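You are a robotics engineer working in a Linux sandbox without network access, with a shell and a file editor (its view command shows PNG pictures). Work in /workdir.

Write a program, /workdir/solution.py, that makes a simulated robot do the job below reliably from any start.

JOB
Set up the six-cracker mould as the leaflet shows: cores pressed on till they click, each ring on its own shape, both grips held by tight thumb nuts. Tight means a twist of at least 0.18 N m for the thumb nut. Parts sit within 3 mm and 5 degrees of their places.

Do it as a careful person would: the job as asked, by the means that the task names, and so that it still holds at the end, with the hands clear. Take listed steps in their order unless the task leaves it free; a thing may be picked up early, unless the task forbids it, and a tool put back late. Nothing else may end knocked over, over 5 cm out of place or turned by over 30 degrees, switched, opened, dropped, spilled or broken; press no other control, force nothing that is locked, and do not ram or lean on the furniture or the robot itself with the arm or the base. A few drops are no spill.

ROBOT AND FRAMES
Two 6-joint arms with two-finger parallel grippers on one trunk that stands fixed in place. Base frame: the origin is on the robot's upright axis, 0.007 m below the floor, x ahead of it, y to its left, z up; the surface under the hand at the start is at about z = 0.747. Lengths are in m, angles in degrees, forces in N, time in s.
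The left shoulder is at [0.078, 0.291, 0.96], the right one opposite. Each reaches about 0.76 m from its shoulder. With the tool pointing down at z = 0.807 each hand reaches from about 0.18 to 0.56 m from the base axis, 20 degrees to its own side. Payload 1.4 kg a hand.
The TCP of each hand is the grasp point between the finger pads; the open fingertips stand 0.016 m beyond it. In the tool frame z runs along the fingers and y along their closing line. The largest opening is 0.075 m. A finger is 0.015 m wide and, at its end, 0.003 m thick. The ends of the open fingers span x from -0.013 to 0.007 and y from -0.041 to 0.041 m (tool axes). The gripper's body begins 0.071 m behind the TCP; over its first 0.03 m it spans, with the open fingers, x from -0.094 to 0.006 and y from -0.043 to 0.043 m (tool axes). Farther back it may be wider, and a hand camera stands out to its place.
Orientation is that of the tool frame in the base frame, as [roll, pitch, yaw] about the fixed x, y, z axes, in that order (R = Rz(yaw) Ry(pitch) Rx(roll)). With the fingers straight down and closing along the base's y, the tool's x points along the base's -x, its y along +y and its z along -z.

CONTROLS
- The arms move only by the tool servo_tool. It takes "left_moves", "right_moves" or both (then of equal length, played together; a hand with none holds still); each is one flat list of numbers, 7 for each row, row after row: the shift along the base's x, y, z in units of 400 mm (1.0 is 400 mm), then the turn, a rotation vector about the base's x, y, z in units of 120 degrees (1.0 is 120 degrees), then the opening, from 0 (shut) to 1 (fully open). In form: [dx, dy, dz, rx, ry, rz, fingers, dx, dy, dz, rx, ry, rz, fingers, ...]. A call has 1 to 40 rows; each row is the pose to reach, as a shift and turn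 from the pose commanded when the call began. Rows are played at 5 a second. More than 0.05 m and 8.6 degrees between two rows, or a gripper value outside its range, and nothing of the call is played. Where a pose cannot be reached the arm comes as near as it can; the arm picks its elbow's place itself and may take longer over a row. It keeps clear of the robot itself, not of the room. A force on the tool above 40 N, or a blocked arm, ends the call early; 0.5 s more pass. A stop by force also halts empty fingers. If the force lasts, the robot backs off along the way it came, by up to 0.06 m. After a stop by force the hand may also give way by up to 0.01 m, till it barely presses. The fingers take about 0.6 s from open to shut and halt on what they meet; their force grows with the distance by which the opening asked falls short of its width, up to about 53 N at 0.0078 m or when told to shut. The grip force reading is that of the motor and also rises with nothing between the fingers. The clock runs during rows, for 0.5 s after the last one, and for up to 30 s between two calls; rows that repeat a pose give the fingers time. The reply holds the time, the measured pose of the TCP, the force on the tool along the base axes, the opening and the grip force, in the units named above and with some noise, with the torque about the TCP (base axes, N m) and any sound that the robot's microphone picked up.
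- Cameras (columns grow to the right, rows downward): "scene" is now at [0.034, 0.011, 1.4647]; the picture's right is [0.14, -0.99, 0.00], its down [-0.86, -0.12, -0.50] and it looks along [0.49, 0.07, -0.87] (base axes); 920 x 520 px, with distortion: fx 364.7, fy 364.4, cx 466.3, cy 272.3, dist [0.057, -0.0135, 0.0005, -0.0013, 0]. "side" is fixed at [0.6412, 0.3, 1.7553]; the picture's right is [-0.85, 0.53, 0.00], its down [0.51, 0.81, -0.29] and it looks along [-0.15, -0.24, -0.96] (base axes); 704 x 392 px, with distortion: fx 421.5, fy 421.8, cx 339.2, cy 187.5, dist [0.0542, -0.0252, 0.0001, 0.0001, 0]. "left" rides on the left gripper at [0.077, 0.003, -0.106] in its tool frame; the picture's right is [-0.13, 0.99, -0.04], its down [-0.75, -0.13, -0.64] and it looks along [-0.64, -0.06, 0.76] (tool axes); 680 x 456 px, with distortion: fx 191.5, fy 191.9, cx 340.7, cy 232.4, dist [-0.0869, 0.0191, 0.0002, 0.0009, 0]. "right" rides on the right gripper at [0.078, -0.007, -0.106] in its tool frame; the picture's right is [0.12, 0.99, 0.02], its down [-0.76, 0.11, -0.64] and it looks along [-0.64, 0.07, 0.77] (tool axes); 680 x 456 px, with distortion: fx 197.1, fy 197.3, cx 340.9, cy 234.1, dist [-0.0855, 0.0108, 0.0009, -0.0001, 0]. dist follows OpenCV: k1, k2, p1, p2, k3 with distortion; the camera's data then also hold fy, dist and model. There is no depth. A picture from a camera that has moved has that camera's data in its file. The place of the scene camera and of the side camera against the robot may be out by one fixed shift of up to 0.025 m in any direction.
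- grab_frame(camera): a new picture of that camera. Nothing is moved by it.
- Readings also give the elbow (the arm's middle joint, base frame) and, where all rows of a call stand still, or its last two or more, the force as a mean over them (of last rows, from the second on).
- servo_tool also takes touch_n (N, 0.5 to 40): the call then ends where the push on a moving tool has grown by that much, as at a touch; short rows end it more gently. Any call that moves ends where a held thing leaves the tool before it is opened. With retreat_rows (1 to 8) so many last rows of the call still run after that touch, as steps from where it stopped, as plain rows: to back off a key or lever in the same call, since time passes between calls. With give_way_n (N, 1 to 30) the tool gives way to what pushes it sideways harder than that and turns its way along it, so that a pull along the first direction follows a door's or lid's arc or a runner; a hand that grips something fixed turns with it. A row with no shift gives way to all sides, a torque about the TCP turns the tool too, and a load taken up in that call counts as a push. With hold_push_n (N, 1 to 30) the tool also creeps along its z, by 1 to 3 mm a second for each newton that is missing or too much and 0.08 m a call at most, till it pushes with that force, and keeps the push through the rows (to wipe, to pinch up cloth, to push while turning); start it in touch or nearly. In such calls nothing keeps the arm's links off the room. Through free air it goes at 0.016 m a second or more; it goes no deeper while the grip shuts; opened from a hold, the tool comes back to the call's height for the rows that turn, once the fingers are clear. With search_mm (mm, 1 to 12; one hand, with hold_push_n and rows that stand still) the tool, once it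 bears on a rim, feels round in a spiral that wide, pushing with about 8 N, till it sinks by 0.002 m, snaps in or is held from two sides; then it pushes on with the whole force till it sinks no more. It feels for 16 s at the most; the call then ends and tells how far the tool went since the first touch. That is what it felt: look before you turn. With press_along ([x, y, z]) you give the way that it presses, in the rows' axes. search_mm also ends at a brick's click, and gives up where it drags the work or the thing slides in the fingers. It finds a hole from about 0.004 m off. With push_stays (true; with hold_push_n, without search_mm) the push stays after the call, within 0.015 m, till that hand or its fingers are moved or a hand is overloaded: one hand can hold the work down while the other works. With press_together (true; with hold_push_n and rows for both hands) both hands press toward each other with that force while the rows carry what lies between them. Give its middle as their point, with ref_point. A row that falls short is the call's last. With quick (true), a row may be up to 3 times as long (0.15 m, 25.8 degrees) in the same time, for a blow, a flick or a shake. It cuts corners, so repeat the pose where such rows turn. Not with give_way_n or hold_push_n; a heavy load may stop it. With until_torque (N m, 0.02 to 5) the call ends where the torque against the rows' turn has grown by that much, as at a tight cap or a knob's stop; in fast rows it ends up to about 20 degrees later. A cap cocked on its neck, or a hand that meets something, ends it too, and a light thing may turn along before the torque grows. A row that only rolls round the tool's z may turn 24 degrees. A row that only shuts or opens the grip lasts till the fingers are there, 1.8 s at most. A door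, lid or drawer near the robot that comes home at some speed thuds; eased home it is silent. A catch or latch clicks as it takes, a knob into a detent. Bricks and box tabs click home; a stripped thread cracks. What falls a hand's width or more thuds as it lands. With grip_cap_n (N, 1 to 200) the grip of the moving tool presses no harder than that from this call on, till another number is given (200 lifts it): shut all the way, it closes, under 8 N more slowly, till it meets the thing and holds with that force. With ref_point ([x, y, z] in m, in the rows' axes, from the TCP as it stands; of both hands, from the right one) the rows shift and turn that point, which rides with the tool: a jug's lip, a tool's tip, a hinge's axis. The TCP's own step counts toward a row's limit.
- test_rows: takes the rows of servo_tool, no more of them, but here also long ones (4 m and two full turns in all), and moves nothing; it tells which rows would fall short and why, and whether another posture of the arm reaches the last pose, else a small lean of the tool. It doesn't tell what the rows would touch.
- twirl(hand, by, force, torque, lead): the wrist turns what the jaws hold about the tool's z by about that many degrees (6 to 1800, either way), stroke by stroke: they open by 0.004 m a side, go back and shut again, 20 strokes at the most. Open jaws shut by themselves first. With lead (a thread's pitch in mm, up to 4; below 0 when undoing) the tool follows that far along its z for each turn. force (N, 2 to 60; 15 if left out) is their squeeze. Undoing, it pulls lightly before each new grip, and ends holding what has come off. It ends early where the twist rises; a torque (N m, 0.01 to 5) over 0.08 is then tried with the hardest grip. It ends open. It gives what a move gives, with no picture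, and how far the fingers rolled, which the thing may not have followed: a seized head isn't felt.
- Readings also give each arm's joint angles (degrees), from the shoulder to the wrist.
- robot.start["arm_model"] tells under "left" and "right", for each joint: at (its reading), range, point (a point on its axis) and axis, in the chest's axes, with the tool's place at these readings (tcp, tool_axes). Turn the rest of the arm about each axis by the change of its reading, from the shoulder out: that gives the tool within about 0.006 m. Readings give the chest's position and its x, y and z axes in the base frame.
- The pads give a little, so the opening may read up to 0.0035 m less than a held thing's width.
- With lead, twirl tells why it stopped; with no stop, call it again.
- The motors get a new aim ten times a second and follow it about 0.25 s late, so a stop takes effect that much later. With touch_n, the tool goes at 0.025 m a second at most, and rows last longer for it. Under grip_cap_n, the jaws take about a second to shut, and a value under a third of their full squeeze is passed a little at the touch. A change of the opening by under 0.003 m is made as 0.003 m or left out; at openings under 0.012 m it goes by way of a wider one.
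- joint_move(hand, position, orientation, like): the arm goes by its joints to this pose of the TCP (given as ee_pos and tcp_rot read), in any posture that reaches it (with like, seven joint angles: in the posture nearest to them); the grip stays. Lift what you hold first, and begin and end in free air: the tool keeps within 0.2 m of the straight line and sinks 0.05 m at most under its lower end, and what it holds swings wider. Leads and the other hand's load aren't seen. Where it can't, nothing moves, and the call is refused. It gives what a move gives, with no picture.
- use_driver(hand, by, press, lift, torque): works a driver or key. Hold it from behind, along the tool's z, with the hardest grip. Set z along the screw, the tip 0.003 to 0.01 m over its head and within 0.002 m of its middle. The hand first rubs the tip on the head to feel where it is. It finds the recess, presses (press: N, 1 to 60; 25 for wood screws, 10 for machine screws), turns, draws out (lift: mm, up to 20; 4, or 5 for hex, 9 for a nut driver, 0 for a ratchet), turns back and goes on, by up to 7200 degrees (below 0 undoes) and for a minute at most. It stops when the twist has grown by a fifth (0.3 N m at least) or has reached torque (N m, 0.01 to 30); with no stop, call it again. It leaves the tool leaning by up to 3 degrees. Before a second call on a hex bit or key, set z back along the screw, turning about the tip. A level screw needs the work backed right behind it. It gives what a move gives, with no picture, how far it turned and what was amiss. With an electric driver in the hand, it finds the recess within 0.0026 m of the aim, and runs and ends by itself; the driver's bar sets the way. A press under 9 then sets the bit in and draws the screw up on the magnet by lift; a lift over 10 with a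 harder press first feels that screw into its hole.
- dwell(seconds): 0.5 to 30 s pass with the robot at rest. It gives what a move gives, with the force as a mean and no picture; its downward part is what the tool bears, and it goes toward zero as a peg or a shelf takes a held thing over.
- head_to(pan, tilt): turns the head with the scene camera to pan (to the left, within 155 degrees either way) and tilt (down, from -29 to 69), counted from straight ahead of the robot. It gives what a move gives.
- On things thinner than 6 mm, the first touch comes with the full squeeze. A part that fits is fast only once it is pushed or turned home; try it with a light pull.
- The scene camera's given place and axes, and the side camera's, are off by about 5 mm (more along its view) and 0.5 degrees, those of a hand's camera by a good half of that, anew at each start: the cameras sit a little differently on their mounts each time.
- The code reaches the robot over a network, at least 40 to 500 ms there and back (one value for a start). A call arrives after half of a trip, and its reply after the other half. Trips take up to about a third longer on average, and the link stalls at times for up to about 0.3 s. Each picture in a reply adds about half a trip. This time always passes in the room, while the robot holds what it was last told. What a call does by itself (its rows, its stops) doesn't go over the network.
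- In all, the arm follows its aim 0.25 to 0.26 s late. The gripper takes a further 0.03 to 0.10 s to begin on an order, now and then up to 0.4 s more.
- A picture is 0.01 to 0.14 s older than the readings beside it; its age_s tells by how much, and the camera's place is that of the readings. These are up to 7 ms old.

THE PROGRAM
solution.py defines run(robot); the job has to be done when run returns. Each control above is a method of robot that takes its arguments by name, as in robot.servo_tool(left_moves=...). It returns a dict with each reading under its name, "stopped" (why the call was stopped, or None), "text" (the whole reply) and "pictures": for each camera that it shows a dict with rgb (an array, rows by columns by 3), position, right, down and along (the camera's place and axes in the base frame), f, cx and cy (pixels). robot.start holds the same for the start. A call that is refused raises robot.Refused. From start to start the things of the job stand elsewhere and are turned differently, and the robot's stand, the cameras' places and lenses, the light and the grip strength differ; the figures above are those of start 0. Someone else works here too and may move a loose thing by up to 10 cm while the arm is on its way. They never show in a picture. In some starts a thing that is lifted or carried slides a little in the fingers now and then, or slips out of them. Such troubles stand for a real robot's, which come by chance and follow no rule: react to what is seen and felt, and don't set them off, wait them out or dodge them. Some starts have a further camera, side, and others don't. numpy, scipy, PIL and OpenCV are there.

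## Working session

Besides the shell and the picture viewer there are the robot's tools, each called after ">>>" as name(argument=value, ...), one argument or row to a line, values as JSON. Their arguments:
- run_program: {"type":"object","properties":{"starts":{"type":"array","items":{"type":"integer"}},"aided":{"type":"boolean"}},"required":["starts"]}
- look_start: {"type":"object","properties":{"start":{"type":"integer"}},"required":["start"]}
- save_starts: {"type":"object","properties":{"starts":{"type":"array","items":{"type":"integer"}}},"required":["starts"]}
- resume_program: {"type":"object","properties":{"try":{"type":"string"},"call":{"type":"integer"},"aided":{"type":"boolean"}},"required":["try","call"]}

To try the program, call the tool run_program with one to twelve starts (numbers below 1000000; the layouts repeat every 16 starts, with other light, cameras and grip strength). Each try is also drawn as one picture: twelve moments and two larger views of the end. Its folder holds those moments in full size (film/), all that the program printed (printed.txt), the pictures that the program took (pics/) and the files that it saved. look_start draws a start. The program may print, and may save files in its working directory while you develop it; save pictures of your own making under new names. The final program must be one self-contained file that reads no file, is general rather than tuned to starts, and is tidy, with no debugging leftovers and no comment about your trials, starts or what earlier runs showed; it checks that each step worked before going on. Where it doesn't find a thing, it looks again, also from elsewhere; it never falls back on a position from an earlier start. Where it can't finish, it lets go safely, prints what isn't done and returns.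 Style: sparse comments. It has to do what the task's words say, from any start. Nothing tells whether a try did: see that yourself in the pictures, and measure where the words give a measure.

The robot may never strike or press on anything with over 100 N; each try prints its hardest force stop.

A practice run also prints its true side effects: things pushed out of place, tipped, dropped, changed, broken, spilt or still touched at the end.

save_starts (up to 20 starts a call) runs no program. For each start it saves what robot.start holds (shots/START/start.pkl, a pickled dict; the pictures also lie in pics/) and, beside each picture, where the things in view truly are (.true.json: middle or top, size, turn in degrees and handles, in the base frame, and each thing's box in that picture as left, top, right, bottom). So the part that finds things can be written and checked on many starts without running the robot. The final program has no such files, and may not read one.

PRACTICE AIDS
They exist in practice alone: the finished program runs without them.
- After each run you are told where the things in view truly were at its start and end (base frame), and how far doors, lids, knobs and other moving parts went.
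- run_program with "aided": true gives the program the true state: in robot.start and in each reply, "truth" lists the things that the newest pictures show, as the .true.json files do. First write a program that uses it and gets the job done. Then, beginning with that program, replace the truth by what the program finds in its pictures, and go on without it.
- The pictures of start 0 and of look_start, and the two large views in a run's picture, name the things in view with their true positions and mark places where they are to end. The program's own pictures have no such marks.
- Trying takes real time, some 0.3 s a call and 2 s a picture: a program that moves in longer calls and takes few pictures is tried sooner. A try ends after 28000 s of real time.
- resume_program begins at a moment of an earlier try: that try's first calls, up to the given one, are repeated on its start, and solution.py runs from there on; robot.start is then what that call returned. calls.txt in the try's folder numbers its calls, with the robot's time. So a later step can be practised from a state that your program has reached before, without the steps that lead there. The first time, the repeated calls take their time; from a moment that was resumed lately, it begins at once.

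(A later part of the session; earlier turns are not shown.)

```bash
cd /workdir && cat dev/src/f_bench.py dev/src/g_plan.py
```

```text
# ---------------------------------------------------------------- what lies where

MAP_CELL, MAP_SIZE = 0.0015, 700


class Bench:
    """The plate, the board under it and the loose parts, as last seen."""

    def __init__(self, plate, k):
        self.plate, self.k, self.parts, self.phantoms = plate, k, [], []
        self.board, self.board_half = plate @ pose(k * np.array([-0.1, 0, PLATE_FOOT])), k * np.array([0.185, 0.275])
        self.steps, self.draw = leaflet_steps(k), 0.0
        self.corner, self.clutter = self.board[:3, 3] - MAP_CELL * MAP_SIZE / 2, None

    @property
    def seats(self):
        return [seat for step in self.steps for seat in step]

    @property
    def loose(self):
        return [part for part in self.parts if part.seat is None]

    @property
    def table(self):
        return self.board[2, 3] - self.k * BOARD_THICKNESS

    def move_plate(self, T):
        self.plate = pose([*T[:2, 3], self.plate[2, 3]], rot_z(yaw_of(T)))
        for seat in self.seats:
            if seat.part:
                seat.part.T = self.plate @ seat.place

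    def inset(self, X):
        """How far inside the board's edge these points are."""
        return (self.board_half - abs(apply(inv(self.board), X)[..., :2])).min(-1)

    def over_plate(self, X, margin=0.0):
        return (abs(apply(inv(self.plate), X)[..., :2]) < self.k * np.array([0.085, 0.16]) + margin).all(-1)

    def in_lane(self, X, part):
        """Whether this part, at these points, would be in the way when the plate is drawn up and shoves the grips ahead."""
        x, y, _ = np.moveaxis(apply(inv(self.plate), X), -1, 0)
        margin = part.half_width + (0.005 if part.kind in SIDES else 0.02)
        return (self.draw > 0) & (abs(y) < 0.16 * self.k + margin) & (-x < 0.085 * self.k + self.draw + 0.06 + margin)

    def on_brink(self, part):
        """Whether a part lies at the board's near edge or on the strip of table before it."""
        return apply(inv(self.board), part.middle)[0] < 0.003 - self.board_half[0]

    def level(self, X):
        return np.where(self.inset(X) < 0, self.table, self.board[2, 3])

    def board_corners(self, margin=0.0):
        return apply(self.board, [(*(self.board_half + margin) * s, 0) for s in ((1, 1), (-1, 1), (-1, -1), (1, -1))])

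    def solids(self, but=None):
        return [(plate_shape(self.k), self.plate)] + [(p.shape, p.T) for p in self.parts if p is not but]

    def landmarks(self):
        """What shows where the plate is: its bare pads, and the rings and grips that sit on it."""
        rings, grips = self.steps[1:3]
        shape = [pad for pad, seat in zip(pad_tops(self.k), rings) if not seat.done]
        return shape + [seat.part.body.moved(seat.place[:3, 3]) for seat in rings + grips if seat.done]

    def fit_plate(self, view, sigma, reaches, start=None):
        others = [(p.shape, p.T) for p in self.parts if not (p.seat and p.seat.done) or p.kind in ("core", "nut")]
        fit = Fit([view], self.landmarks(), self.plate if start is None else start, sigma, others, reaches)
        snap(view, [(self.landmarks(), fit.T)], f'plate {fit.count} {fit.merit:.2f}')  # dev
        return fit

    def track_plate(self, view):
        """Finds the plate again near where it was."""
        poses = [self.plate @ pose(R=rot_z(a)) for a in rad(np.arange(-12, 13, 2))]
        start = search([view], self.landmarks(), poses, 0.04)[0][1]
        fit = self.fit_plate(view, [0.01, 0.01, 1e-5, 1e-5, 1e-5, 0.05], (3, 2, 2), start)
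        if fit.merit < 0.25:
            fit = find_plate(view, self.plate[2, 3], self.k, 0.15)
        if not fit:
            raise Trouble("the plate is not to be seen")
        note('plate', mm(difference(fit.T, self.plate)), round(fit.merit, 2))  # dev
        self.move_plate(fit.T)

    def learn_colours(self, views):
        """Sets a camera's white by the grey plate, and its other colours by the things found so far."""
        def pixels(X):
            return np.vstack([v.sample(v.rgb, v.project(X))[v.sees(v.project(X))] for v in views])

        def field(xs, ys, z):
            return pixels(apply(self.plate, self.k * np.array(list(itertools.product(xs, ys, [z])))))

        def hue(rgb):
            return np.median(chroma(rgb, palette.white), 0)

        palette = views[0].palette
        grey = field(np.linspace(-0.07, 0.07, 9), (-0.12, -0.039, 0.039, 0.12), PLATE_TOP)
        palette.white = np.median((grey + 1) / (grey.mean(1, keepdims=True) + 1), 0).astype(np.float32)
        board = hue(field(np.linspace(-0.26, -0.11, 16), np.linspace(-0.22, 0.22, 30), PLATE_FOOT))
        around = field(np.linspace(-0.35, 0.2, 40), np.linspace(-0.35, 0.35, 40), PLATE_FOOT)
        table = hue(around[chroma(around, palette.white).sum(1) < -0.35])
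        palette.colours.update(board=np.array([0.85 * board, 1.15 * board]), table=np.array([0.8 * table, 1.3 * table]),
                               brown=board + [(0.28, -0.05), (0.6, 0.1)])
        for colour in ("brown", *SIDES):
            rgb = [np.zeros((0, 3))]
            for view, part in itertools.product(views, [p for p in self.parts if p.body.colour == colour]):
                X, out, _ = outline(view, part.shape, part.T, self.solids(part))
                X = X - 0.004 * out / norm(out, axis=1, keepdims=True)
                at = view.project(apply(part.T, X if part.body.wall else np.vstack([X, X / 2])))
                rgb.append(view.sample(view.rgb, at)[view.sees(at)])
            rgb = np.vstack(rgb)
            if len(rgb) > 30:
                purity = chroma(rgb, palette.white) @ (np.mean(COLOURS[colour], 0) - np.mean(COLOURS["board"], 0))
                rgb = rgb[purity > np.percentile(purity, 30 if colour in SIDES else 10)]
                shades = [hue(third) for third in np.array_split(rgb[np.argsort(rgb.sum(1))], 3)]
                pads = [field((x - 0.012, x + 0.012), (y - 0.012, y + 0.012), 0) for c, x, y in PAD_PLACES if c == colour]
                palette.colours[colour] = np.array(shades + [hue(np.vstack(pads))] if pads else [1.2 * shades[0]] + shades)
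        palette.update()
        for view in views:
            view.repaint()

    def find_board(self, view):
        """Finds where the table begins on each side of the plate."""
        bounds = []
        for axis, sign, start, span in ((0, 1, 0.05, (-0.24, 0.24)), (0, -1, 0.18, (-0.24, 0.24)),
                                        (1, 1, 0.2, (-0.22, 0.06)), (1, -1, 0.2, (-0.22, 0.06))):
            steps = sign * np.arange(start, start + 0.22, 0.002)
            grid = np.full((len(steps), 50, 3), self.k * PLATE_FOOT)
            grid[..., axis], grid[..., 1 - axis] = steps[:, None], np.linspace(*span, 50)
            at = view.project(apply(self.plate, grid))
            table = (view.sample(view.likeness("table"), at) * view.sees(at)).sum(1) / (view.sees(at).sum(1) + 1)
            bounds.append(steps[np.argmax(table > 0.5 * table.max())])
        bounds = np.reshape(bounds, (2, 2))
        self.board, self.board_half = self.plate @ pose([*bounds.mean(1), self.k * PLATE_FOOT]), (bounds[:, 0] - bounds[:, 1]) / 2
        self.fit_board(view, 0.03)

    def fit_board(self, view, size_sigma=1e-5):
        """Fits the board's rectangle to where it borders on the table."""
        view.maps["wood"] = 1 - view.likeness("table")
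        T, half = self.board, self.board_half
        for reach in (9, 6, 3, 2):
            shape = [Prism("wood", 4, 2 * half[0], -self.k * BOARD_THICKNESS, 0, length=2 * half[1])]
            X, at, across = find_edges(view, outline(view, shape, T, self.solids()), T, reach)

            def misses(d):
                moved = apply(T @ pose([*d[:2], 0], rot_z(d[2])), X * [*(1 + d[3:] / half), 1])
                return np.r_[((view.project(moved) - at) * across).sum(1), d[:3] / 0.03, d[3:] / size_sigma]

            d = least_squares(misses, np.zeros(5), loss="soft_l1", f_scale=0.3, x_scale="jac").x
            T, half = T @ pose([*d[:2], 0], rot_z(d[2])), half + d[3:]
        self.board, self.board_half = T, half

    def resting(self, view, part, pixel, R):
        """The pose of a part that rests, turned by R, with its middle at this pixel."""
        height = part.half_height if abs(R[2, 2]) > 0.5 else part.half_width
        level = self.level(view.on_level(pixel, self.board[2, 3] + height)[0])
        return pose(view.on_level(pixel, level + height)[0], R)

    def rest_sigma(self, part, T, views):
        """How freely a part may lie: flat, unless it is astride the board's edge."""
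        astride = self.inset(apply(T, part.body.points)).max() > -0.003 and self.inset(T[:3, 3]) < (0.018 if part.kind in SIDES else 0.005)
        return [0.01, 0.01, 0.004, 0.2, 0.2, 0.5] if astride else [0.01, 0.01, 0.0025 if len(views) > 1 else 0.0004, 0.003, 0.003, 0.5]

    def match(self, views, part, pixel, radius):
        """The best fit of a part near this pixel of the first view."""
        others = self.solids(part)
        found = search(views, part.shape, [self.resting(views[0], part, pixel, R) for R in part.attitudes()], radius, others)
        fits = []
        for lying in (False, True):
            for score, T in [f for f in found if (abs(f[1][2, 2]) < 0.5) == lying][:1]:
                if score > 0.2:
                    reaches = (4, 3, 2) if views[0].pixel_size(T[:3, 3]) < 0.0015 else (2, 2)
                    fits.append(Fit(views, part.shape, T, self.rest_sigma(part, T, views), others, reaches))
        return max(fits, key=lambda f: f.merit, default=None)

    def align(self, view, point):
        """Shifts the parts round a point together to where this camera sees them, then fits each."""
        near = [part for part in self.loose if part.T is not None and norm(part.middle - point) < part.body.radius + 0.085]
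        shifts = disc(0.012, 0.0015)
        scores = -5 * norm(shifts, axis=1)
        for part in near:
            scores += contrast(view, outline(view, part.shape, part.T, self.solids(part), 4), part.T, shifts, 2.5)[0]
        note('  align', len(near), mm(shifts[scores.argmax()]))  # dev
        for part in near:
            part.T = shifted(part.T, shifts[scores.argmax()])
        for part in near:
            if part.inspected:
                fit = Fit([view], part.shape, part.T, [0.002, 0.002, 1e-4, 1e-3, 1e-3, 0.1], self.solids(part), (3, 2))
                part.T = fit.T if fit.merit > 0.55 else part.T

    def detect(self, view, kind, margin):
        """Fits of this kind of part to all that the known things leave unexplained, the best first."""
        part, fits = Part(kind, self.k, None), []
        free = view.cover(self.board_corners(margin), 0) & (view.blind == 0) & (view.likeness(part.body.colour) > (0.7 if kind == "core" else 0.5))
        for shape, T in self.solids():
            free &= ~view.cover(apply(T, shape[0].points), 1)
        for _ in range(3):
            known = len(fits)
            solid = free.astype(np.uint8)
            if not part.body.wall:
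                solid = cv2.morphologyEx(solid, cv2.MORPH_OPEN, np.ones((3, 3), np.uint8))
            for left, top, width, height, area in cv2.connectedComponentsWithStats(solid)[2][1:]:
                pixel = (left + (width - 1) / 2, top + (height - 1) / 2)
                size = view.pixel_size(view.on_level(pixel, self.board[2, 3])[0])
                if area * size ** 2 < 0.2 * part.body.radius * part.half_width:
                    continue
                fit = self.match([view], part, pixel, min(abs(size * max(width, height) / 2 - part.body.radius) + 0.008, 0.07))
                apart = fit and all(norm(fit.T[:3, 3] - other.T[:3, 3]) > 1.6 * part.half_width for other in fits + self.parts)
                if apart and fit.merit > 0.3 and not self.over_plate(fit.T[:3, 3]):
                    fits.append(fit)
                    free &= ~view.mask(apply(fit.T, part.body.points), 1)
                else:
                    free[top:top + height, left:left + width] &= width * height > 2500
            if len(fits) == known:
                break
        return sorted(fits, key=lambda f: -f.merit)

    def missing(self, kind):
        return COUNTS[kind] - sum(part.kind == kind for part in self.parts)

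    def add_missing(self, view, margin, least=0.3):
        for kind in COUNTS:
            for fit in self.detect(view, kind, margin) if self.missing(kind) else []:
                doubted = any(norm(fit.T[:3, 3] - place) < 0.015 for place in self.phantoms)
                if fit.merit > (0.6 if doubted else least) and self.missing(kind):
                    self.parts.append(Part(kind, self.k, fit.T))
                    self.parts[-1].merit = fit.merit  # dev

    def survey(self, view):
        """Finds the loose parts anew. What a hand has seen from near by stands unless this picture tells otherwise."""
        before, self.parts = self.loose, [part for part in self.parts if part.seat]
        self.add_missing(view, 0.07)
        self.add_missing(view, 0.16, 0.45)
        found = self.loose
        for old, new in sorted(itertools.product(before, found), key=lambda pair: norm(pair[0].middle - pair[1].middle)):
            if old in before and new in found and old.kind == new.kind and norm(old.middle - new.middle) < 0.013:
                before.remove(old)
                found.remove(new)
                self.parts[self.parts.index(new)] = old
                old.inspected &= not old.lying
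                if not old.verified or not old.inspected:
                    old.T = new.T
        for old in before:
            old.inspected = old.kind != "core"
            if self.missing(old.kind):
                self.parts.append(old)

    def map_clutter(self, view):
        """What is not bare table counts as low where it lies beside the board, and as tall where it is large and behind it."""
        X = np.dstack([np.moveaxis(np.indices((MAP_SIZE, MAP_SIZE)), 0, -1) * MAP_CELL + self.corner[:2],
                       np.full((MAP_SIZE, MAP_SIZE), self.table)])
        known = view.cover(self.board_corners(0.004), 1)
        for shape, T in self.solids():
            known |= view.mask(apply(T, shape[0].points), 3)
        taken = (view.sample(np.maximum(view.likeness("table"), known), view.project(X)) < 0.5).astype(np.uint8)
        depth = apply(inv(self.board), X)[..., 0] / self.board_half[0]
        remote = self.inset(X) < -0.035
        for part in self.loose:
            remote &= norm((X - part.middle)[..., :2], axis=-1) > part.body.radius + 0.025
        low = (cv2.morphologyEx(taken, cv2.MORPH_OPEN, np.ones((5, 5))) > 0) & (depth > -1)
        tall = (cv2.morphologyEx(taken, cv2.MORPH_OPEN, np.ones((25, 25))) > 0) & (depth > 0.7)
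        trunk = (X[..., 0] < 0.17) & (abs(X[..., 1]) < 0.37)
        self.clutter = self.table + np.select([tall, trunk, low, remote & (depth > -1)], [0.3, 0.16, 0.045, 0.025])

    def relief(self, but=None):
        """The height of the highest thing over each cell of the map."""
        bodies = [self.board_corners()] + [part.points for part in self.parts if part is not but]
        bodies += [apply(self.plate, prism.points) for prism in plate_shape(self.k) + plate_fittings(self.k)]
        heights = np.zeros((MAP_SIZE, MAP_SIZE))
        for X in sorted(bodies, key=lambda X: X[:, 2].max()):
            hull = cv2.convexHull(((X - self.corner)[:, 1::-1] / MAP_CELL).round().astype(np.int32))
            cv2.fillConvexPoly(heights, hull, round(X[:, 2].max(), 3))
        return np.maximum(heights, self.clutter)


# ---------------------------------------------------------------- choosing grasps and places

LEANS = rad(np.arange(0, 51, 5))
AZIMUTHS = rad(np.arange(0, 360, 15))
PLAY = np.array([0.010, 0.0065, 0.004])
Move = namedtuple("Move", "cost arm part lean pick place seat", defaults=[None] * 6)
NO_MOVE = Move(np.inf)


def cheapest(moves):
    return min(moves, key=lambda move: move.cost, default=NO_MOVE)


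def hand_points(arm, opening):
    """Points on the hand, each with the room it needs below and beside it."""
    rows = []
    for back in (0, 0.004, 0.008, 0.013, 0.019, 0.027, 0.037, 0.047, 0.057, 0.064, 0.069, 0.071, 0.082):
        rear, outer = -np.interp(back, (0, 0.057, 0.066, 0.071), (0.004, 0.057, 0.073, 0.095)), opening / 2 + 0.003 + 0.26 * back
        for x, y in ((0.007, opening / 2), (rear, opening / 2), (0.007, outer), (rear / 2, outer), (rear, outer)):
            rows += [(x, side * y, 0.015 - back, 0.05 * back, 0.07 * back) for side in (-1, 1)]
    rows += [(x, y, -0.071, 0.005, 0.008) for x in (-0.094, -0.07, 0.006) for y in np.linspace(-0.043, 0.043, 5)]
    rows += [(x, y, -0.1, 0.005, 0.008) for x in (-0.094, 0.006) for y in (-0.043, 0, 0.043)]
    for lens in (arm.mount[:3, 3], (0.075, 0, -0.114)):
        rows += [(*lens, 0.015, 0.011), (*lens, 0.008, 0.018)]
    return np.array(rows + [(*-TOOL, 0.055, 0.045)])


def tip_drop(lean):
    """How far the finger tips reach below the pinch."""
    return 0.007 * np.cos(lean) + 0.006 * abs(np.sin(lean))


class Room:
    """For any point over the bench, how far it is sideways from the nearest thing that reaches its height."""

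    def __init__(self, bench, but=None):
        heights = bench.relief(but)
        self.corner, self.levels = bench.corner, np.unique(heights[::2, ::2])
        cells = [cv2.distanceTransform((heights <= z).astype(np.uint8), cv2.DIST_L2, 5) for z in (0, *self.levels)]
        self.fields = (np.minimum(cells, 200) - 0.5) * MAP_CELL

    def free(self, X, below=0.0):
        i, j = np.moveaxis(np.clip((X - self.corner)[..., :2] / MAP_CELL + 0.5, 0, MAP_SIZE - 1).astype(int), -1, 0)
        return self.fields[np.searchsorted(self.levels, X[..., 2] - below), i, j]

    def clearance(self, T, points):
        X = points[:, :3] @ np.swapaxes(T[..., :3, :3], -1, -2) + T[..., None, :3, 3]
        return (self.free(X, points[:, 3]) - points[:, 4]).min(-1)

    def rate(self, arm, T, width):
        """The cost of each hand pose round something of this width, infinite where it won't do, and the opening to use."""
        spare, openings = np.asarray(arm.spare(T)), np.clip(width + 2 * PLAY, 0, FULL_GAP)
        costs, reached = np.full(spare.shape + PLAY.shape, np.inf), spare > rad(1.5)
        for i, opening in enumerate(openings):
            room = np.minimum(self.clearance(T[reached], hand_points(arm, opening)), PLAY[i])
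            costs[..., i][reached] = np.where(room > 0, 3 * (1 - room / PLAY[0]) ** 4, np.inf)
        return costs.min(-1) + 2 * np.maximum(1 - spare / rad(14), 0) ** 2, openings[costs.argmin(-1)]


def lean_cost(lean):
    return ((lean - rad(20)) / rad(30)) ** 2


def grasps(part, T, leans):
    """Hand poses, by lean and azimuth, that take a part at pose T. A lying one is first taken towards its lower end."""
    leans = np.reshape(leans, (-1, 1))
    if abs(T[2, 2]) >= 0.5:
        level = T if T[2, 2] > 0 else T @ pose(R=rot_x(np.pi))
        return level @ hand_pose(part.pinch, part.azimuths, leans)
    lift = np.maximum(tip_drop(leans) + 0.0012 - part.half_width, 0)[..., None]
    return hand_pose(T[:3, 3] + 0.002 * T[:3, 2] + lift * UP, angle_of(T[:, 2]) + np.array([np.pi, 0]), leans)


class Planner:
    """The ways to move one part, as things lie now."""

    def __init__(self, bench, hands, part):
        self.bench, self.hands, self.part, self.room = bench, hands, part, Room(bench, part)
        xs, ys = (np.arange(-half + 0.024, half - 0.02, 0.016) for half in bench.board_half)
        spots = apply(bench.board, list(itertools.product(xs, ys, [0])))
        around = np.minimum(self.room.free(spots + 0.003 * UP), bench.inset(spots)) - part.half_width
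        good = (around > 0.011) & ~bench.in_lane(spots, part) & (norm((spots - part.middle)[:, :2], axis=1) > 0.02 * (part.failures > 0))
        self.spots = spots[good]
        self.spot_costs = 2 * np.maximum(1 - around[good] / 0.045, 0) ** 2 + norm(self.spots - part.middle, axis=1)
        self.whim = np.random.default_rng(part.failures)

    def rate(self, arm, T):
        """After failures some chance enters, so that another way gets tried."""
        costs = self.room.rate(arm, T, 2 * self.part.half_width)[0]
        return costs + 0.5 * min(self.part.failures, 3) * self.whim.random(costs.shape)

    def best_by_lean(self, arm, T, leans):
        poses = grasps(self.part, T, leans)
        ahead = poses[..., 1, 1] * np.cos(arm.bearing(T[:3, 3])) - poses[..., 0, 1] * np.sin(arm.bearing(T[:3, 3]))
        costs = self.rate(arm, poses) + 0.3 * (1 - ahead)
        return costs.min(1), poses[np.arange(len(poses)), costs.argmin(1)]

    def seatings(self, seats):
        """For each arm and lean, the best way into one of the seats, as yet without a pick."""
        for arm in self.hands:
            ways = [(*self.best_by_lean(arm, self.bench.plate @ seat.place, LEANS), seat) for seat in seats]
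            for i, lean in enumerate(LEANS):
                move = cheapest(Move(costs[i] + lean_cost(lean), arm, self.part, lean, None, places[i], seat) for costs, places, seat in ways)
                if move.cost < np.inf:
                    yield move

    def to_seat(self, seats):
        moves = []
        for move in self.seatings(seats):
            (cost,), (pick,) = self.best_by_lean(move.arm, self.part.T, move.lean)
            moves.append(move._replace(cost=move.cost + cost, pick=pick))
        return cheapest(moves)

    def spot_poses(self, lean, lying):
        height = max(tip_drop(lean) + 0.0012, self.part.half_width) if lying else self.part.half_height + self.part.pinch[2]
        return hand_pose(self.spots[:, None] + height * UP, AZIMUTHS, lean)

    def handiness(self, seats):
        """For each spot and azimuth, the cost of bringing the upright part from there into a seat."""
        seatings = sorted(self.seatings(seats), key=lambda move: move.cost)
        takers = [move for arm in self.hands for move in [m for m in seatings if m.arm is arm][:2]]
        takers = takers or [Move(0, arm, lean=rad(40)) for arm in self.hands]
        costs = np.min([move.cost + self.rate(move.arm, self.spot_poses(move.lean, False)) for move in takers], 0)
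        return np.min([np.roll(costs, int(round(a / AZIMUTHS[1])), 1) for a in self.part.azimuths], 0)

    def best_spot(self, arm, lean, lying, later=0):
        poses = self.spot_poses(lean, lying)
        costs = self.rate(arm, poses) + later + self.spot_costs[:, None]
        if self.part.kind == "grip":
            axis = self.spots[:, None, None] + np.linspace(-0.055, 0.055, 7)[:, None] * [[heading(a)] for a in AZIMUTHS]
            costs[np.minimum(self.room.free(axis + 0.003 * UP), self.bench.inset(axis)).min(-1) < 0.024] = np.inf
        return (costs.min(), poses.reshape(-1, 4, 4)[costs.argmin()]) if costs.size else (np.inf, None)

    def to_spot(self, seats):
        """A move to a free spot on the board that leaves the part upright, or a step nearer to that."""
        later = np.minimum(self.handiness(seats), 8)
        if self.part.lying:
            return cheapest(move for arm in self.hands for move in self.uprightings(arm, later))
        moves = []
        for arm in self.hands:
            leans = LEANS[[0, 2, 4, 6, 8, 9, 10]] if self.part.upright else rad([45, 50])
            for lean, cost, pick in zip(leans, *self.best_by_lean(arm, self.part.T, leans)):
                if cost < np.inf:
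                    more, place = self.best_spot(arm, lean, False, later) if self.part.upright else self.best_spot(arm, rad(-25), True)
                    moves.append(Move(cost + more + lean_cost(lean), arm, self.part, lean, pick, place))
        return cheapest(moves)

    def put_aside(self, arm):
        """Where to put down a part that is in the hand, so that it stands if that can be had."""
        axis = arm.hold[:3, 2]
        lean = np.arctan2(-axis[0], -axis[2])
        lying = not rad(-35) < lean < rad(55)
        cost, place = self.best_spot(arm, np.clip(wrap(lean + np.pi / 2, np.pi) if lying else lean, rad(-35), rad(50)), lying)
        return place if cost < np.inf else None

    def stroke(self, point):
        """The arm, lean and run of azimuths that turn a nut at this point farthest clockwise in one grip."""
        ways = []
        for arm, lean in itertools.product(self.hands, LEANS):
            azimuths = arm.bearing(point) + rad(np.arange(77, -78, -7))
            free = np.r_[False, self.rate(arm, hand_pose(point, azimuths, lean)) < 1.6 + 0.5 * self.part.failures, False]
            for first, last in np.nonzero(np.diff(free))[0].reshape(-1, 2):
                ways.append((last - first - 12 * abs(lean - rad(10)), arm, lean, azimuths[first:last]))
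        if max([len(way[3]) for way in ways], default=0) < 6:
            raise Trouble("there is no room to turn a nut")
        return max(ways, key=lambda way: way[0])[1:]

    def uprightings(self, arm, later):
        """The hand swings a lying part most of the way up and it rocks the rest; failing that, it is first turned round."""
        leans = np.arange(-40, 56, 5)
        picks = grasps(self.part, self.part.T, rad(leans))
        stand = functools.cache(lambda lean: self.best_spot(arm, rad(lean), False, later))
        steep = functools.cache(lambda: np.min([self.rate(hand, self.spot_poses(rad(45), True)) for hand in self.hands], 0))
        for (i, flipped), cost in np.ndenumerate(self.rate(arm, picks)):
            if cost == np.inf:
                continue
            move = Move(cost, arm, self.part, rad(leans[i]), picks[i, flipped])
            for rest in (0, 5, 10, 15, 20):
                lean = leans[i] + (90 - rest) * (1 if flipped else -1)
                if -40 <= lean <= 50:
                    yield move._replace(cost=cost + stand(lean)[0] + (rest / 14) ** 2, place=stand(lean)[1])
            if leans[i] in (-20, 0, 15, 30):
                more, place = self.best_spot(arm, move.lean, True, np.roll(steep(), flipped * len(AZIMUTHS) // 2, 1))
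                yield move._replace(cost=5 + later.min(initial=8) + cost + more + lean_cost(move.lean) / 4, place=place)
```

```bash
cd /workdir && cat dev/src/h_cell.py dev/src/j_job.py
```

```text
# ---------------------------------------------------------------- looking and getting about

# Reach, bearing off the plate, height, azimuth, lean and roll of the views in which a hand gets to know its errors.
CALIBRATION_VIEWS = [
    (0.50, 0, 0.15, 0, 35, 0), (0.58, 0, 0.12, 0, 45, 0), (0.50, 18, 0.11, -50, 30, 20), (0.44, 12, 0.10, -30, 15, 0),
    (0.38, 25, 0.10, -45, 5, 0), (0.36, 0, 0.17, 0, 35, 0), (0.42, -12, 0.10, 30, 15, 0), (0.50, -14, 0.11, 45, 30, -20),
    (0.53, 0, 0.09, 0, 20, 25), (0.44, 0, 0.08, 0, 0, 0), (0.38, -10, 0.08, 75, -5, 0), (0.52, 5, 0.08, -10, 15, -25)]
WORK_HEIGHT = 0.775
CUBE = np.array(list(itertools.product((-1, 1), repeat=3)))
TRUNK = CUBE * [0.125, 0.36, 0.05] + [0, 0, 0.845]


class Cell:
    """The robot at the bench: what it sees and how it gets about."""

    def __init__(self, robot):
        self.robot, self.arms = robot, [Arm(robot, "left"), Arm(robot, "right")]
        self.palette, self.head_error = Palette(), np.eye(4)
        self.bench, self.hands, self.centre = None, [], np.array([0.6, 0, WORK_HEIGHT])

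    def route(self, arm, goal):
        """Swings to these joint angles, lifted at the shoulder as little as clears everything."""
        ways = [np.array([arm.q, goal]) - [0, lift, 0, 0, 0, 0] for lift in rad([0, 2, 4, 7, 10, 14, 19, 25])]
        blocked = [0]
        if self.bench and arm in self.hands:
            room, points = Room(self.bench, arm.held), hand_points(arm, max(arm.gap, arm.opening))
            if arm.held:
                load = apply(arm.hold, np.vstack([arm.held.bulk * [share, share, 1] for share in (0.2, 0.6, 1)]))
                points = np.vstack([points, np.pad(load, ((0, 0), (0, 2)))])
            poses = np.array([[arm.true_pose(q) for q in np.linspace(*way, 30)] for way in ways])
            blocked = (room.clearance(poses, points + [0, 0, 0, 0.018, 0.012]) < 0).sum(1)
        way = ways[np.argmin(blocked)]
        arm.swing(*(way if way is not ways[0] else []), goal)

    def park(self, arm):
        outward = np.clip(rad(30) - arm.side * arm.bearing(self.centre), 0, rad(50))
        q = np.r_[-outward, rad([-15, 90, 65, 0, 0])]
        if abs(arm.q - q).max() > rad(4):
            self.route(arm, q)

    def approach(self, arm, T, height=0.0, lift=0.0, alone=True):
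        """Brings the hand to some height over a pose, and higher still by a lift at the shoulder."""
        for other in self.arms:
            if alone and other is not arm:
                self.park(other)
        self.route(arm, arm.above(arm.solve(T), height) - [0, lift, 0, 0, 0, 0])

    def overview(self):
        for arm in self.arms:
            self.park(arm)
        picture = self.robot.grab_frame(camera="scene")["pictures"]["scene"]
        view = View(picture, self.head_error @ camera_pose(picture), self.palette)
        view.hide(TRUNK, 2)
        for arm in self.arms:
            tool, _, joints = chain(arm.side, arm.q)
            joints = [arm.root - 0.03 * UP, *joints[1:5], apply(tool, PALM.mean(0))]
            for ends in zip(joints, joints[1:]):
                view.hide(np.vstack([end + 0.042 * CUBE for end in ends]), 2)
        return view

    def face_plate(self):
        for pan in (None, 0, 35, -35):
            if pan is not None:
                self.robot.head_to(pan=pan, tilt=50)
            view = self.overview()
            fit = find_plate(view, WORK_HEIGHT, 1, 0.15)
            if fit:
                self.centre = view.on_level(view.project(fit.T[:3, 3]), WORK_HEIGHT)[0]
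                self.robot.head_to(pan=float(deg(angle_of(self.centre))), tilt=55)
                return
        raise Trouble("the plate is not to be seen")

    def tour(self, arm):
        """Pictures of the plate from many postures."""
        shots = []
        for reach, off, height, azimuth, lean, roll in CALIBRATION_VIEWS:
            bearing = arm.bearing(self.centre) - arm.side * rad(off)
            place = (arm.root + min(reach, arm.distance(self.centre) - 0.02) * heading(bearing)) * [1, 1, 0]
            T = hand_pose(place + (WORK_HEIGHT + height) * UP, bearing - arm.side * rad(azimuth), rad(lean), arm.side * rad(roll))
            if arm.spare(T) > rad(1):
                self.approach(arm, T)
                shots.append(arm.shoot())
        return shots

    def get_bearings(self):
        """Calibrates the arms and the cameras on the plate and finds the parts."""
        self.face_plate()
        self.hands = [arm for arm in self.arms if arm.distance(self.centre) < 0.8]
        shots, sightings, tips, plate = {arm: self.tour(arm) for arm in self.hands}, [], {}, None
        for arm in self.hands:
            views = [arm.view(*shot) for shot in shots[arm]]
            pixels = find_finger_tips(views, arm.gap)
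            if pixels is not None:
                tips[arm] = (views[0], arm.gap, pixels)
            for shot, view in zip(shots[arm], views):
                fit = find_plate(view, WORK_HEIGHT, 1, 1)
                if fit:
                    sightings.append(Sighting(arm, shot, view, Fit([view], pad_tops(1), fit.T, [1] * 6, reaches=(2, 2))))
                    plate = fit.T
            note('calibration', arm.name, len(views), sum(s.arm is arm for s in sightings), arm in tips)  # dev
            if sum(s.arm is arm for s in sightings) < 5:
                raise Trouble(f"the {arm.name} hand does not find the plate")
        bench = Bench(*calibrate(sightings, tips, plate))
        view = self.overview()
        fit = find_plate(view, bench.plate[2, 3], bench.k, 0.15)
        if not fit:
            raise Trouble("the plate is not to be seen")
        level = pose(fit.T[:3, 3], rot_z(yaw_of(fit.T)))
        error = bench.plate @ inv(Fit([view], pad_tops(bench.k), level, [0.03] * 3 + [1e-4, 1e-4, 0.1], reaches=(2, 2)).T)
        self.head_error, view.T = error @ self.head_error, error @ view.T
        for _ in range(2):
            bench.learn_colours([view])
            bench.find_board(view)
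            bench.parts = []
            bench.survey(view)
        for arm in self.hands:
            bench.learn_colours([arm.view(*shot) for shot in shots[arm]])
        bench.map_clutter(view)
        self.bench = bench

    def survey(self):
        view = self.overview()
        self.bench.track_plate(view)
        self.bench.fit_board(view)
        self.bench.survey(view)
        snap(view, [(p.shape, p.T) for p in self.bench.loose], 'survey', 200)  # dev
        audit(self)  # dev

    def look_at(self, arm, point, side=None, height=0.055):
        """A picture of a point from near by: low down, and from along the line of this azimuth if one is given."""
        leans = rad([0, 10, 20, 30, 40, 50])[:, None]
        poses = hand_pose(point + height * UP, AZIMUTHS, leans)
        costs = Room(self.bench).rate(arm, poses, FULL_GAP)[0] + lean_cost(leans - rad(15)) - 0.3 * np.cos(AZIMUTHS - arm.bearing(point))
        if side is not None:
            costs += 6 * np.sin(AZIMUTHS - side) ** 2
        if costs.min() == np.inf:
            raise Trouble("a place cannot be looked at")
        arm.opening = FULL_GAP
        self.approach(arm, poses.reshape(-1, 4, 4)[costs.argmin()])
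        return arm.look()

    def nearest_hand(self, point):
        return min(self.hands, key=lambda arm: abs(arm.distance(point) - 0.4))

    def sweep(self):
        """The hands look over the board for what the head does not find."""
        bench = self.bench
        for y, x in itertools.product((0.7, 0, -0.7), (-0.7, 0.3)):
            if any(bench.missing(kind) for kind in COUNTS):
                point = apply(bench.board, [*bench.board_half * (x, y), 0])
                arm = self.nearest_hand(point)
                point += (np.clip(arm.distance(point), 0.24, 0.58) - arm.distance(point)) * heading(arm.bearing(point))
                view = self.look_at(arm, point, height=0.14)
                bench.add_missing(view, 0.1, 0.55)
                snap(view, [(p.shape, p.T) for p in bench.loose], 'sweep', 220)  # dev

    def locate(self, part, views, radius):
        """Fits a loose part to a hand's pictures of it."""
        fit = self.bench.match(views, part, views[0].project(part.middle), radius)
        for view in views: snap(view, [(part.shape, fit.T if fit else part.T)], f'{part.kind} {fit.merit if fit else 0:.2f}')  # dev
        if not fit or fit.merit < 0.3:
            self.bench.parts.remove(part)
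            self.bench.phantoms.append(part.middle)
            raise Trouble(f"a {part.kind} is not where it was seen")
        note('  locate', part.kind, mm(fit.T[:3, 3] - part.middle), 'tilt %.0f merit %.2f' % (deg(tilt_of(fit.T)), fit.merit))  # dev
        part.T, part.verified = fit.T, True

    def inspect(self, core):
        """Tells from two sides whether a core stands or lies, and at which end its hole is."""
        arm = self.nearest_hand(core.middle)
        views = [self.look_at(arm, core.middle, angle_of(core.T[:, 2]) + np.pi / 2 if core.lying else arm.bearing(core.middle) + np.pi / 4)]
        self.bench.align(views[0], core.middle)
        views.append(self.look_at(arm, core.middle, azimuth_of(arm.tool) + np.pi / 2))
        self.locate(core, views, 0.008)
        if hole_darkness(views[0], core)[1] < 0.65 > hole_darkness(views[1], core)[1] and core.lying:
            views = [self.look_at(arm, core.middle, angle_of(core.T[:, 2]), 0.04), *views]
            self.locate(core, views, 0.003)
        end, squareness, darkness = max((hole_darkness(view, core) for view in views), key=lambda found: found[1])
        note('  hole', arm.name, 'lying' if core.lying else 'standing', 'cos %.2f dark %.2f' % (squareness, darkness))  # dev
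        if (darkness > 0.25) == (end > 0):
            core.T = core.T @ pose(R=rot_x(np.pi))
        core.inspected = True


# ---------------------------------------------------------------- the job

EASY_REACH = 0.645
MAX_TROUBLES = 30


class Job(Worker):
    """Decides what to do next."""

    drawn = 0.0

    def within_reach(self, seat, draw=0.0):
        point = apply(self.bench.plate, seat.place[:3, 3] - [draw, 0, 0])
        return min(arm.distance(point) for arm in self.hands) < EASY_REACH

    def deliver(self, part, seats):
        """Brings a part into one of the seats by as many moves as that needs; with no seats, just out of the way."""
        for _ in range(5):
            if not part.inspected:
                self.inspect(part)
            planner = Planner(self.bench, self.hands, part)
            move = planner.to_seat(seats) if part.upright else NO_MOVE
            if move.cost > 5:
                detour = planner.to_spot(seats)
                move = cheapest([move, detour._replace(cost=detour.cost + 1.5)])
            note('MOVE', self.robot.n, part.kind, mm(part.middle), 'tilt %.0f' % deg(tilt_of(part.T)), 'cost %.1f' % move.cost, move.cost < np.inf and (move.arm.name, int(round(deg(move.lean))), int(deg(azimuth_of(move.pick))), str(move.seat), mm(move.place[:3, 3]).tolist(), int(deg(azimuth_of(move.place))), int(180 - deg(tilt_of(move.place)))))  # dev
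            if move.cost == np.inf:
                return False
            self.take(move)
            if move.seat:
                self.put_in(move)
                return True
            self.set_down(move.arm, move.place)
            if not seats:
                return True
        raise Trouble(f"a {part.kind} does not get to its place")

    def draw_plate(self):
        """Clears the way for the plate and draws it up until all its seats are within reach."""
        bench = self.bench
        for part in sorted(bench.loose, key=lambda p: p.failures):
            if part.kind != "grip" and part.failures < 3 and (bench.in_lane(part.middle, part) or bench.on_brink(part)):
                self.busy = part
                if self.deliver(part, []):
                    return
        self.slide_plate([-bench.draw - 0.022, -bench.draw], 0.005, 0.006)
        self.drawn, bench.draw = self.drawn + bench.draw, 0.0

    def advance(self, step):
        """Does one thing towards a step of the leaflet."""
        bench = self.bench
        for seat in step:
            if seat.part and not seat.done:
                self.busy = seat.part
                return self.tighten(seat) if seat.kind == "nut" else self.press_again(seat)
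        seats = [seat for seat in step if not seat.part and (self.within_reach(seat) or not bench.draw)]
        if not seats:
            return self.draw_plate()
        parts = [part for part in bench.loose if any(seat.kind == part.kind for seat in seats)]
        parts.sort(key=lambda p: (p.failures, not bench.on_brink(p), p.lying, self.nearest_hand(p.middle).distance(p.middle)))
        for part in parts:
            self.busy = part
            if self.deliver(part, [seat for seat in seats if seat.kind == part.kind]):
                return None
        for part in parts:
            self.busy = part
            if part.kind in SIDES and self.nearest_hand(part.middle).distance(part.middle) > 0.63:
                return self.hook(part)
            for other in sorted(bench.loose, key=lambda p: norm(p.middle - part.middle))[1:3]:
                if self.deliver(other, []):
                    return None
        if not parts:
            bench.phantoms = []
            self.sweep()
        raise Trouble(f"no part for the {seats[0]} can be had")

    def attempt(self, action, *arguments):
        self.busy = None
        try:
            action(*arguments)
        except (Trouble, self.robot.Refused) as trouble:
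            print(f"trying again: {trouble}")
            note('TROUBLE', self.robot.n, trouble, [f.name for f in _tb.extract_tb(trouble.__traceback__)][1:])  # dev
            self.troubles += 1
            if self.busy:
                self.busy.failures += 1
            if self.troubles > MAX_TROUBLES:
                raise
            self.attempt(self.recover)

    def prepare(self):
        self.troubles = 0
        while not self.bench:
            self.attempt(self.get_bearings)
        self.attempt(self.sweep)
        draws = [d for d in np.arange(0, 0.12, 0.005) if all(self.within_reach(seat, d) for seat in self.bench.seats)]
        self.bench.draw = min(draws, default=0.12)
        note('k %.3f draw %.3f' % (self.bench.k, self.bench.draw))  # dev

    def assemble(self):
        for step in self.bench.steps:
            if self.bench.steps.index(step) < self.skip: continue  # dev
            while not all(seat.done for seat in step):
                self.attempt(self.survey)
                save(self, ' '.join(str(int(sum(s.done for s in st))) for st in self.bench.steps))  # dev
                self.attempt(self.advance, step)
        if self.drawn > 0.02:
            self.attempt(self.survey)
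            self.attempt(self.slide_plate, [self.drawn], 0.008, 0.036)
        self.attempt(self.survey)
```

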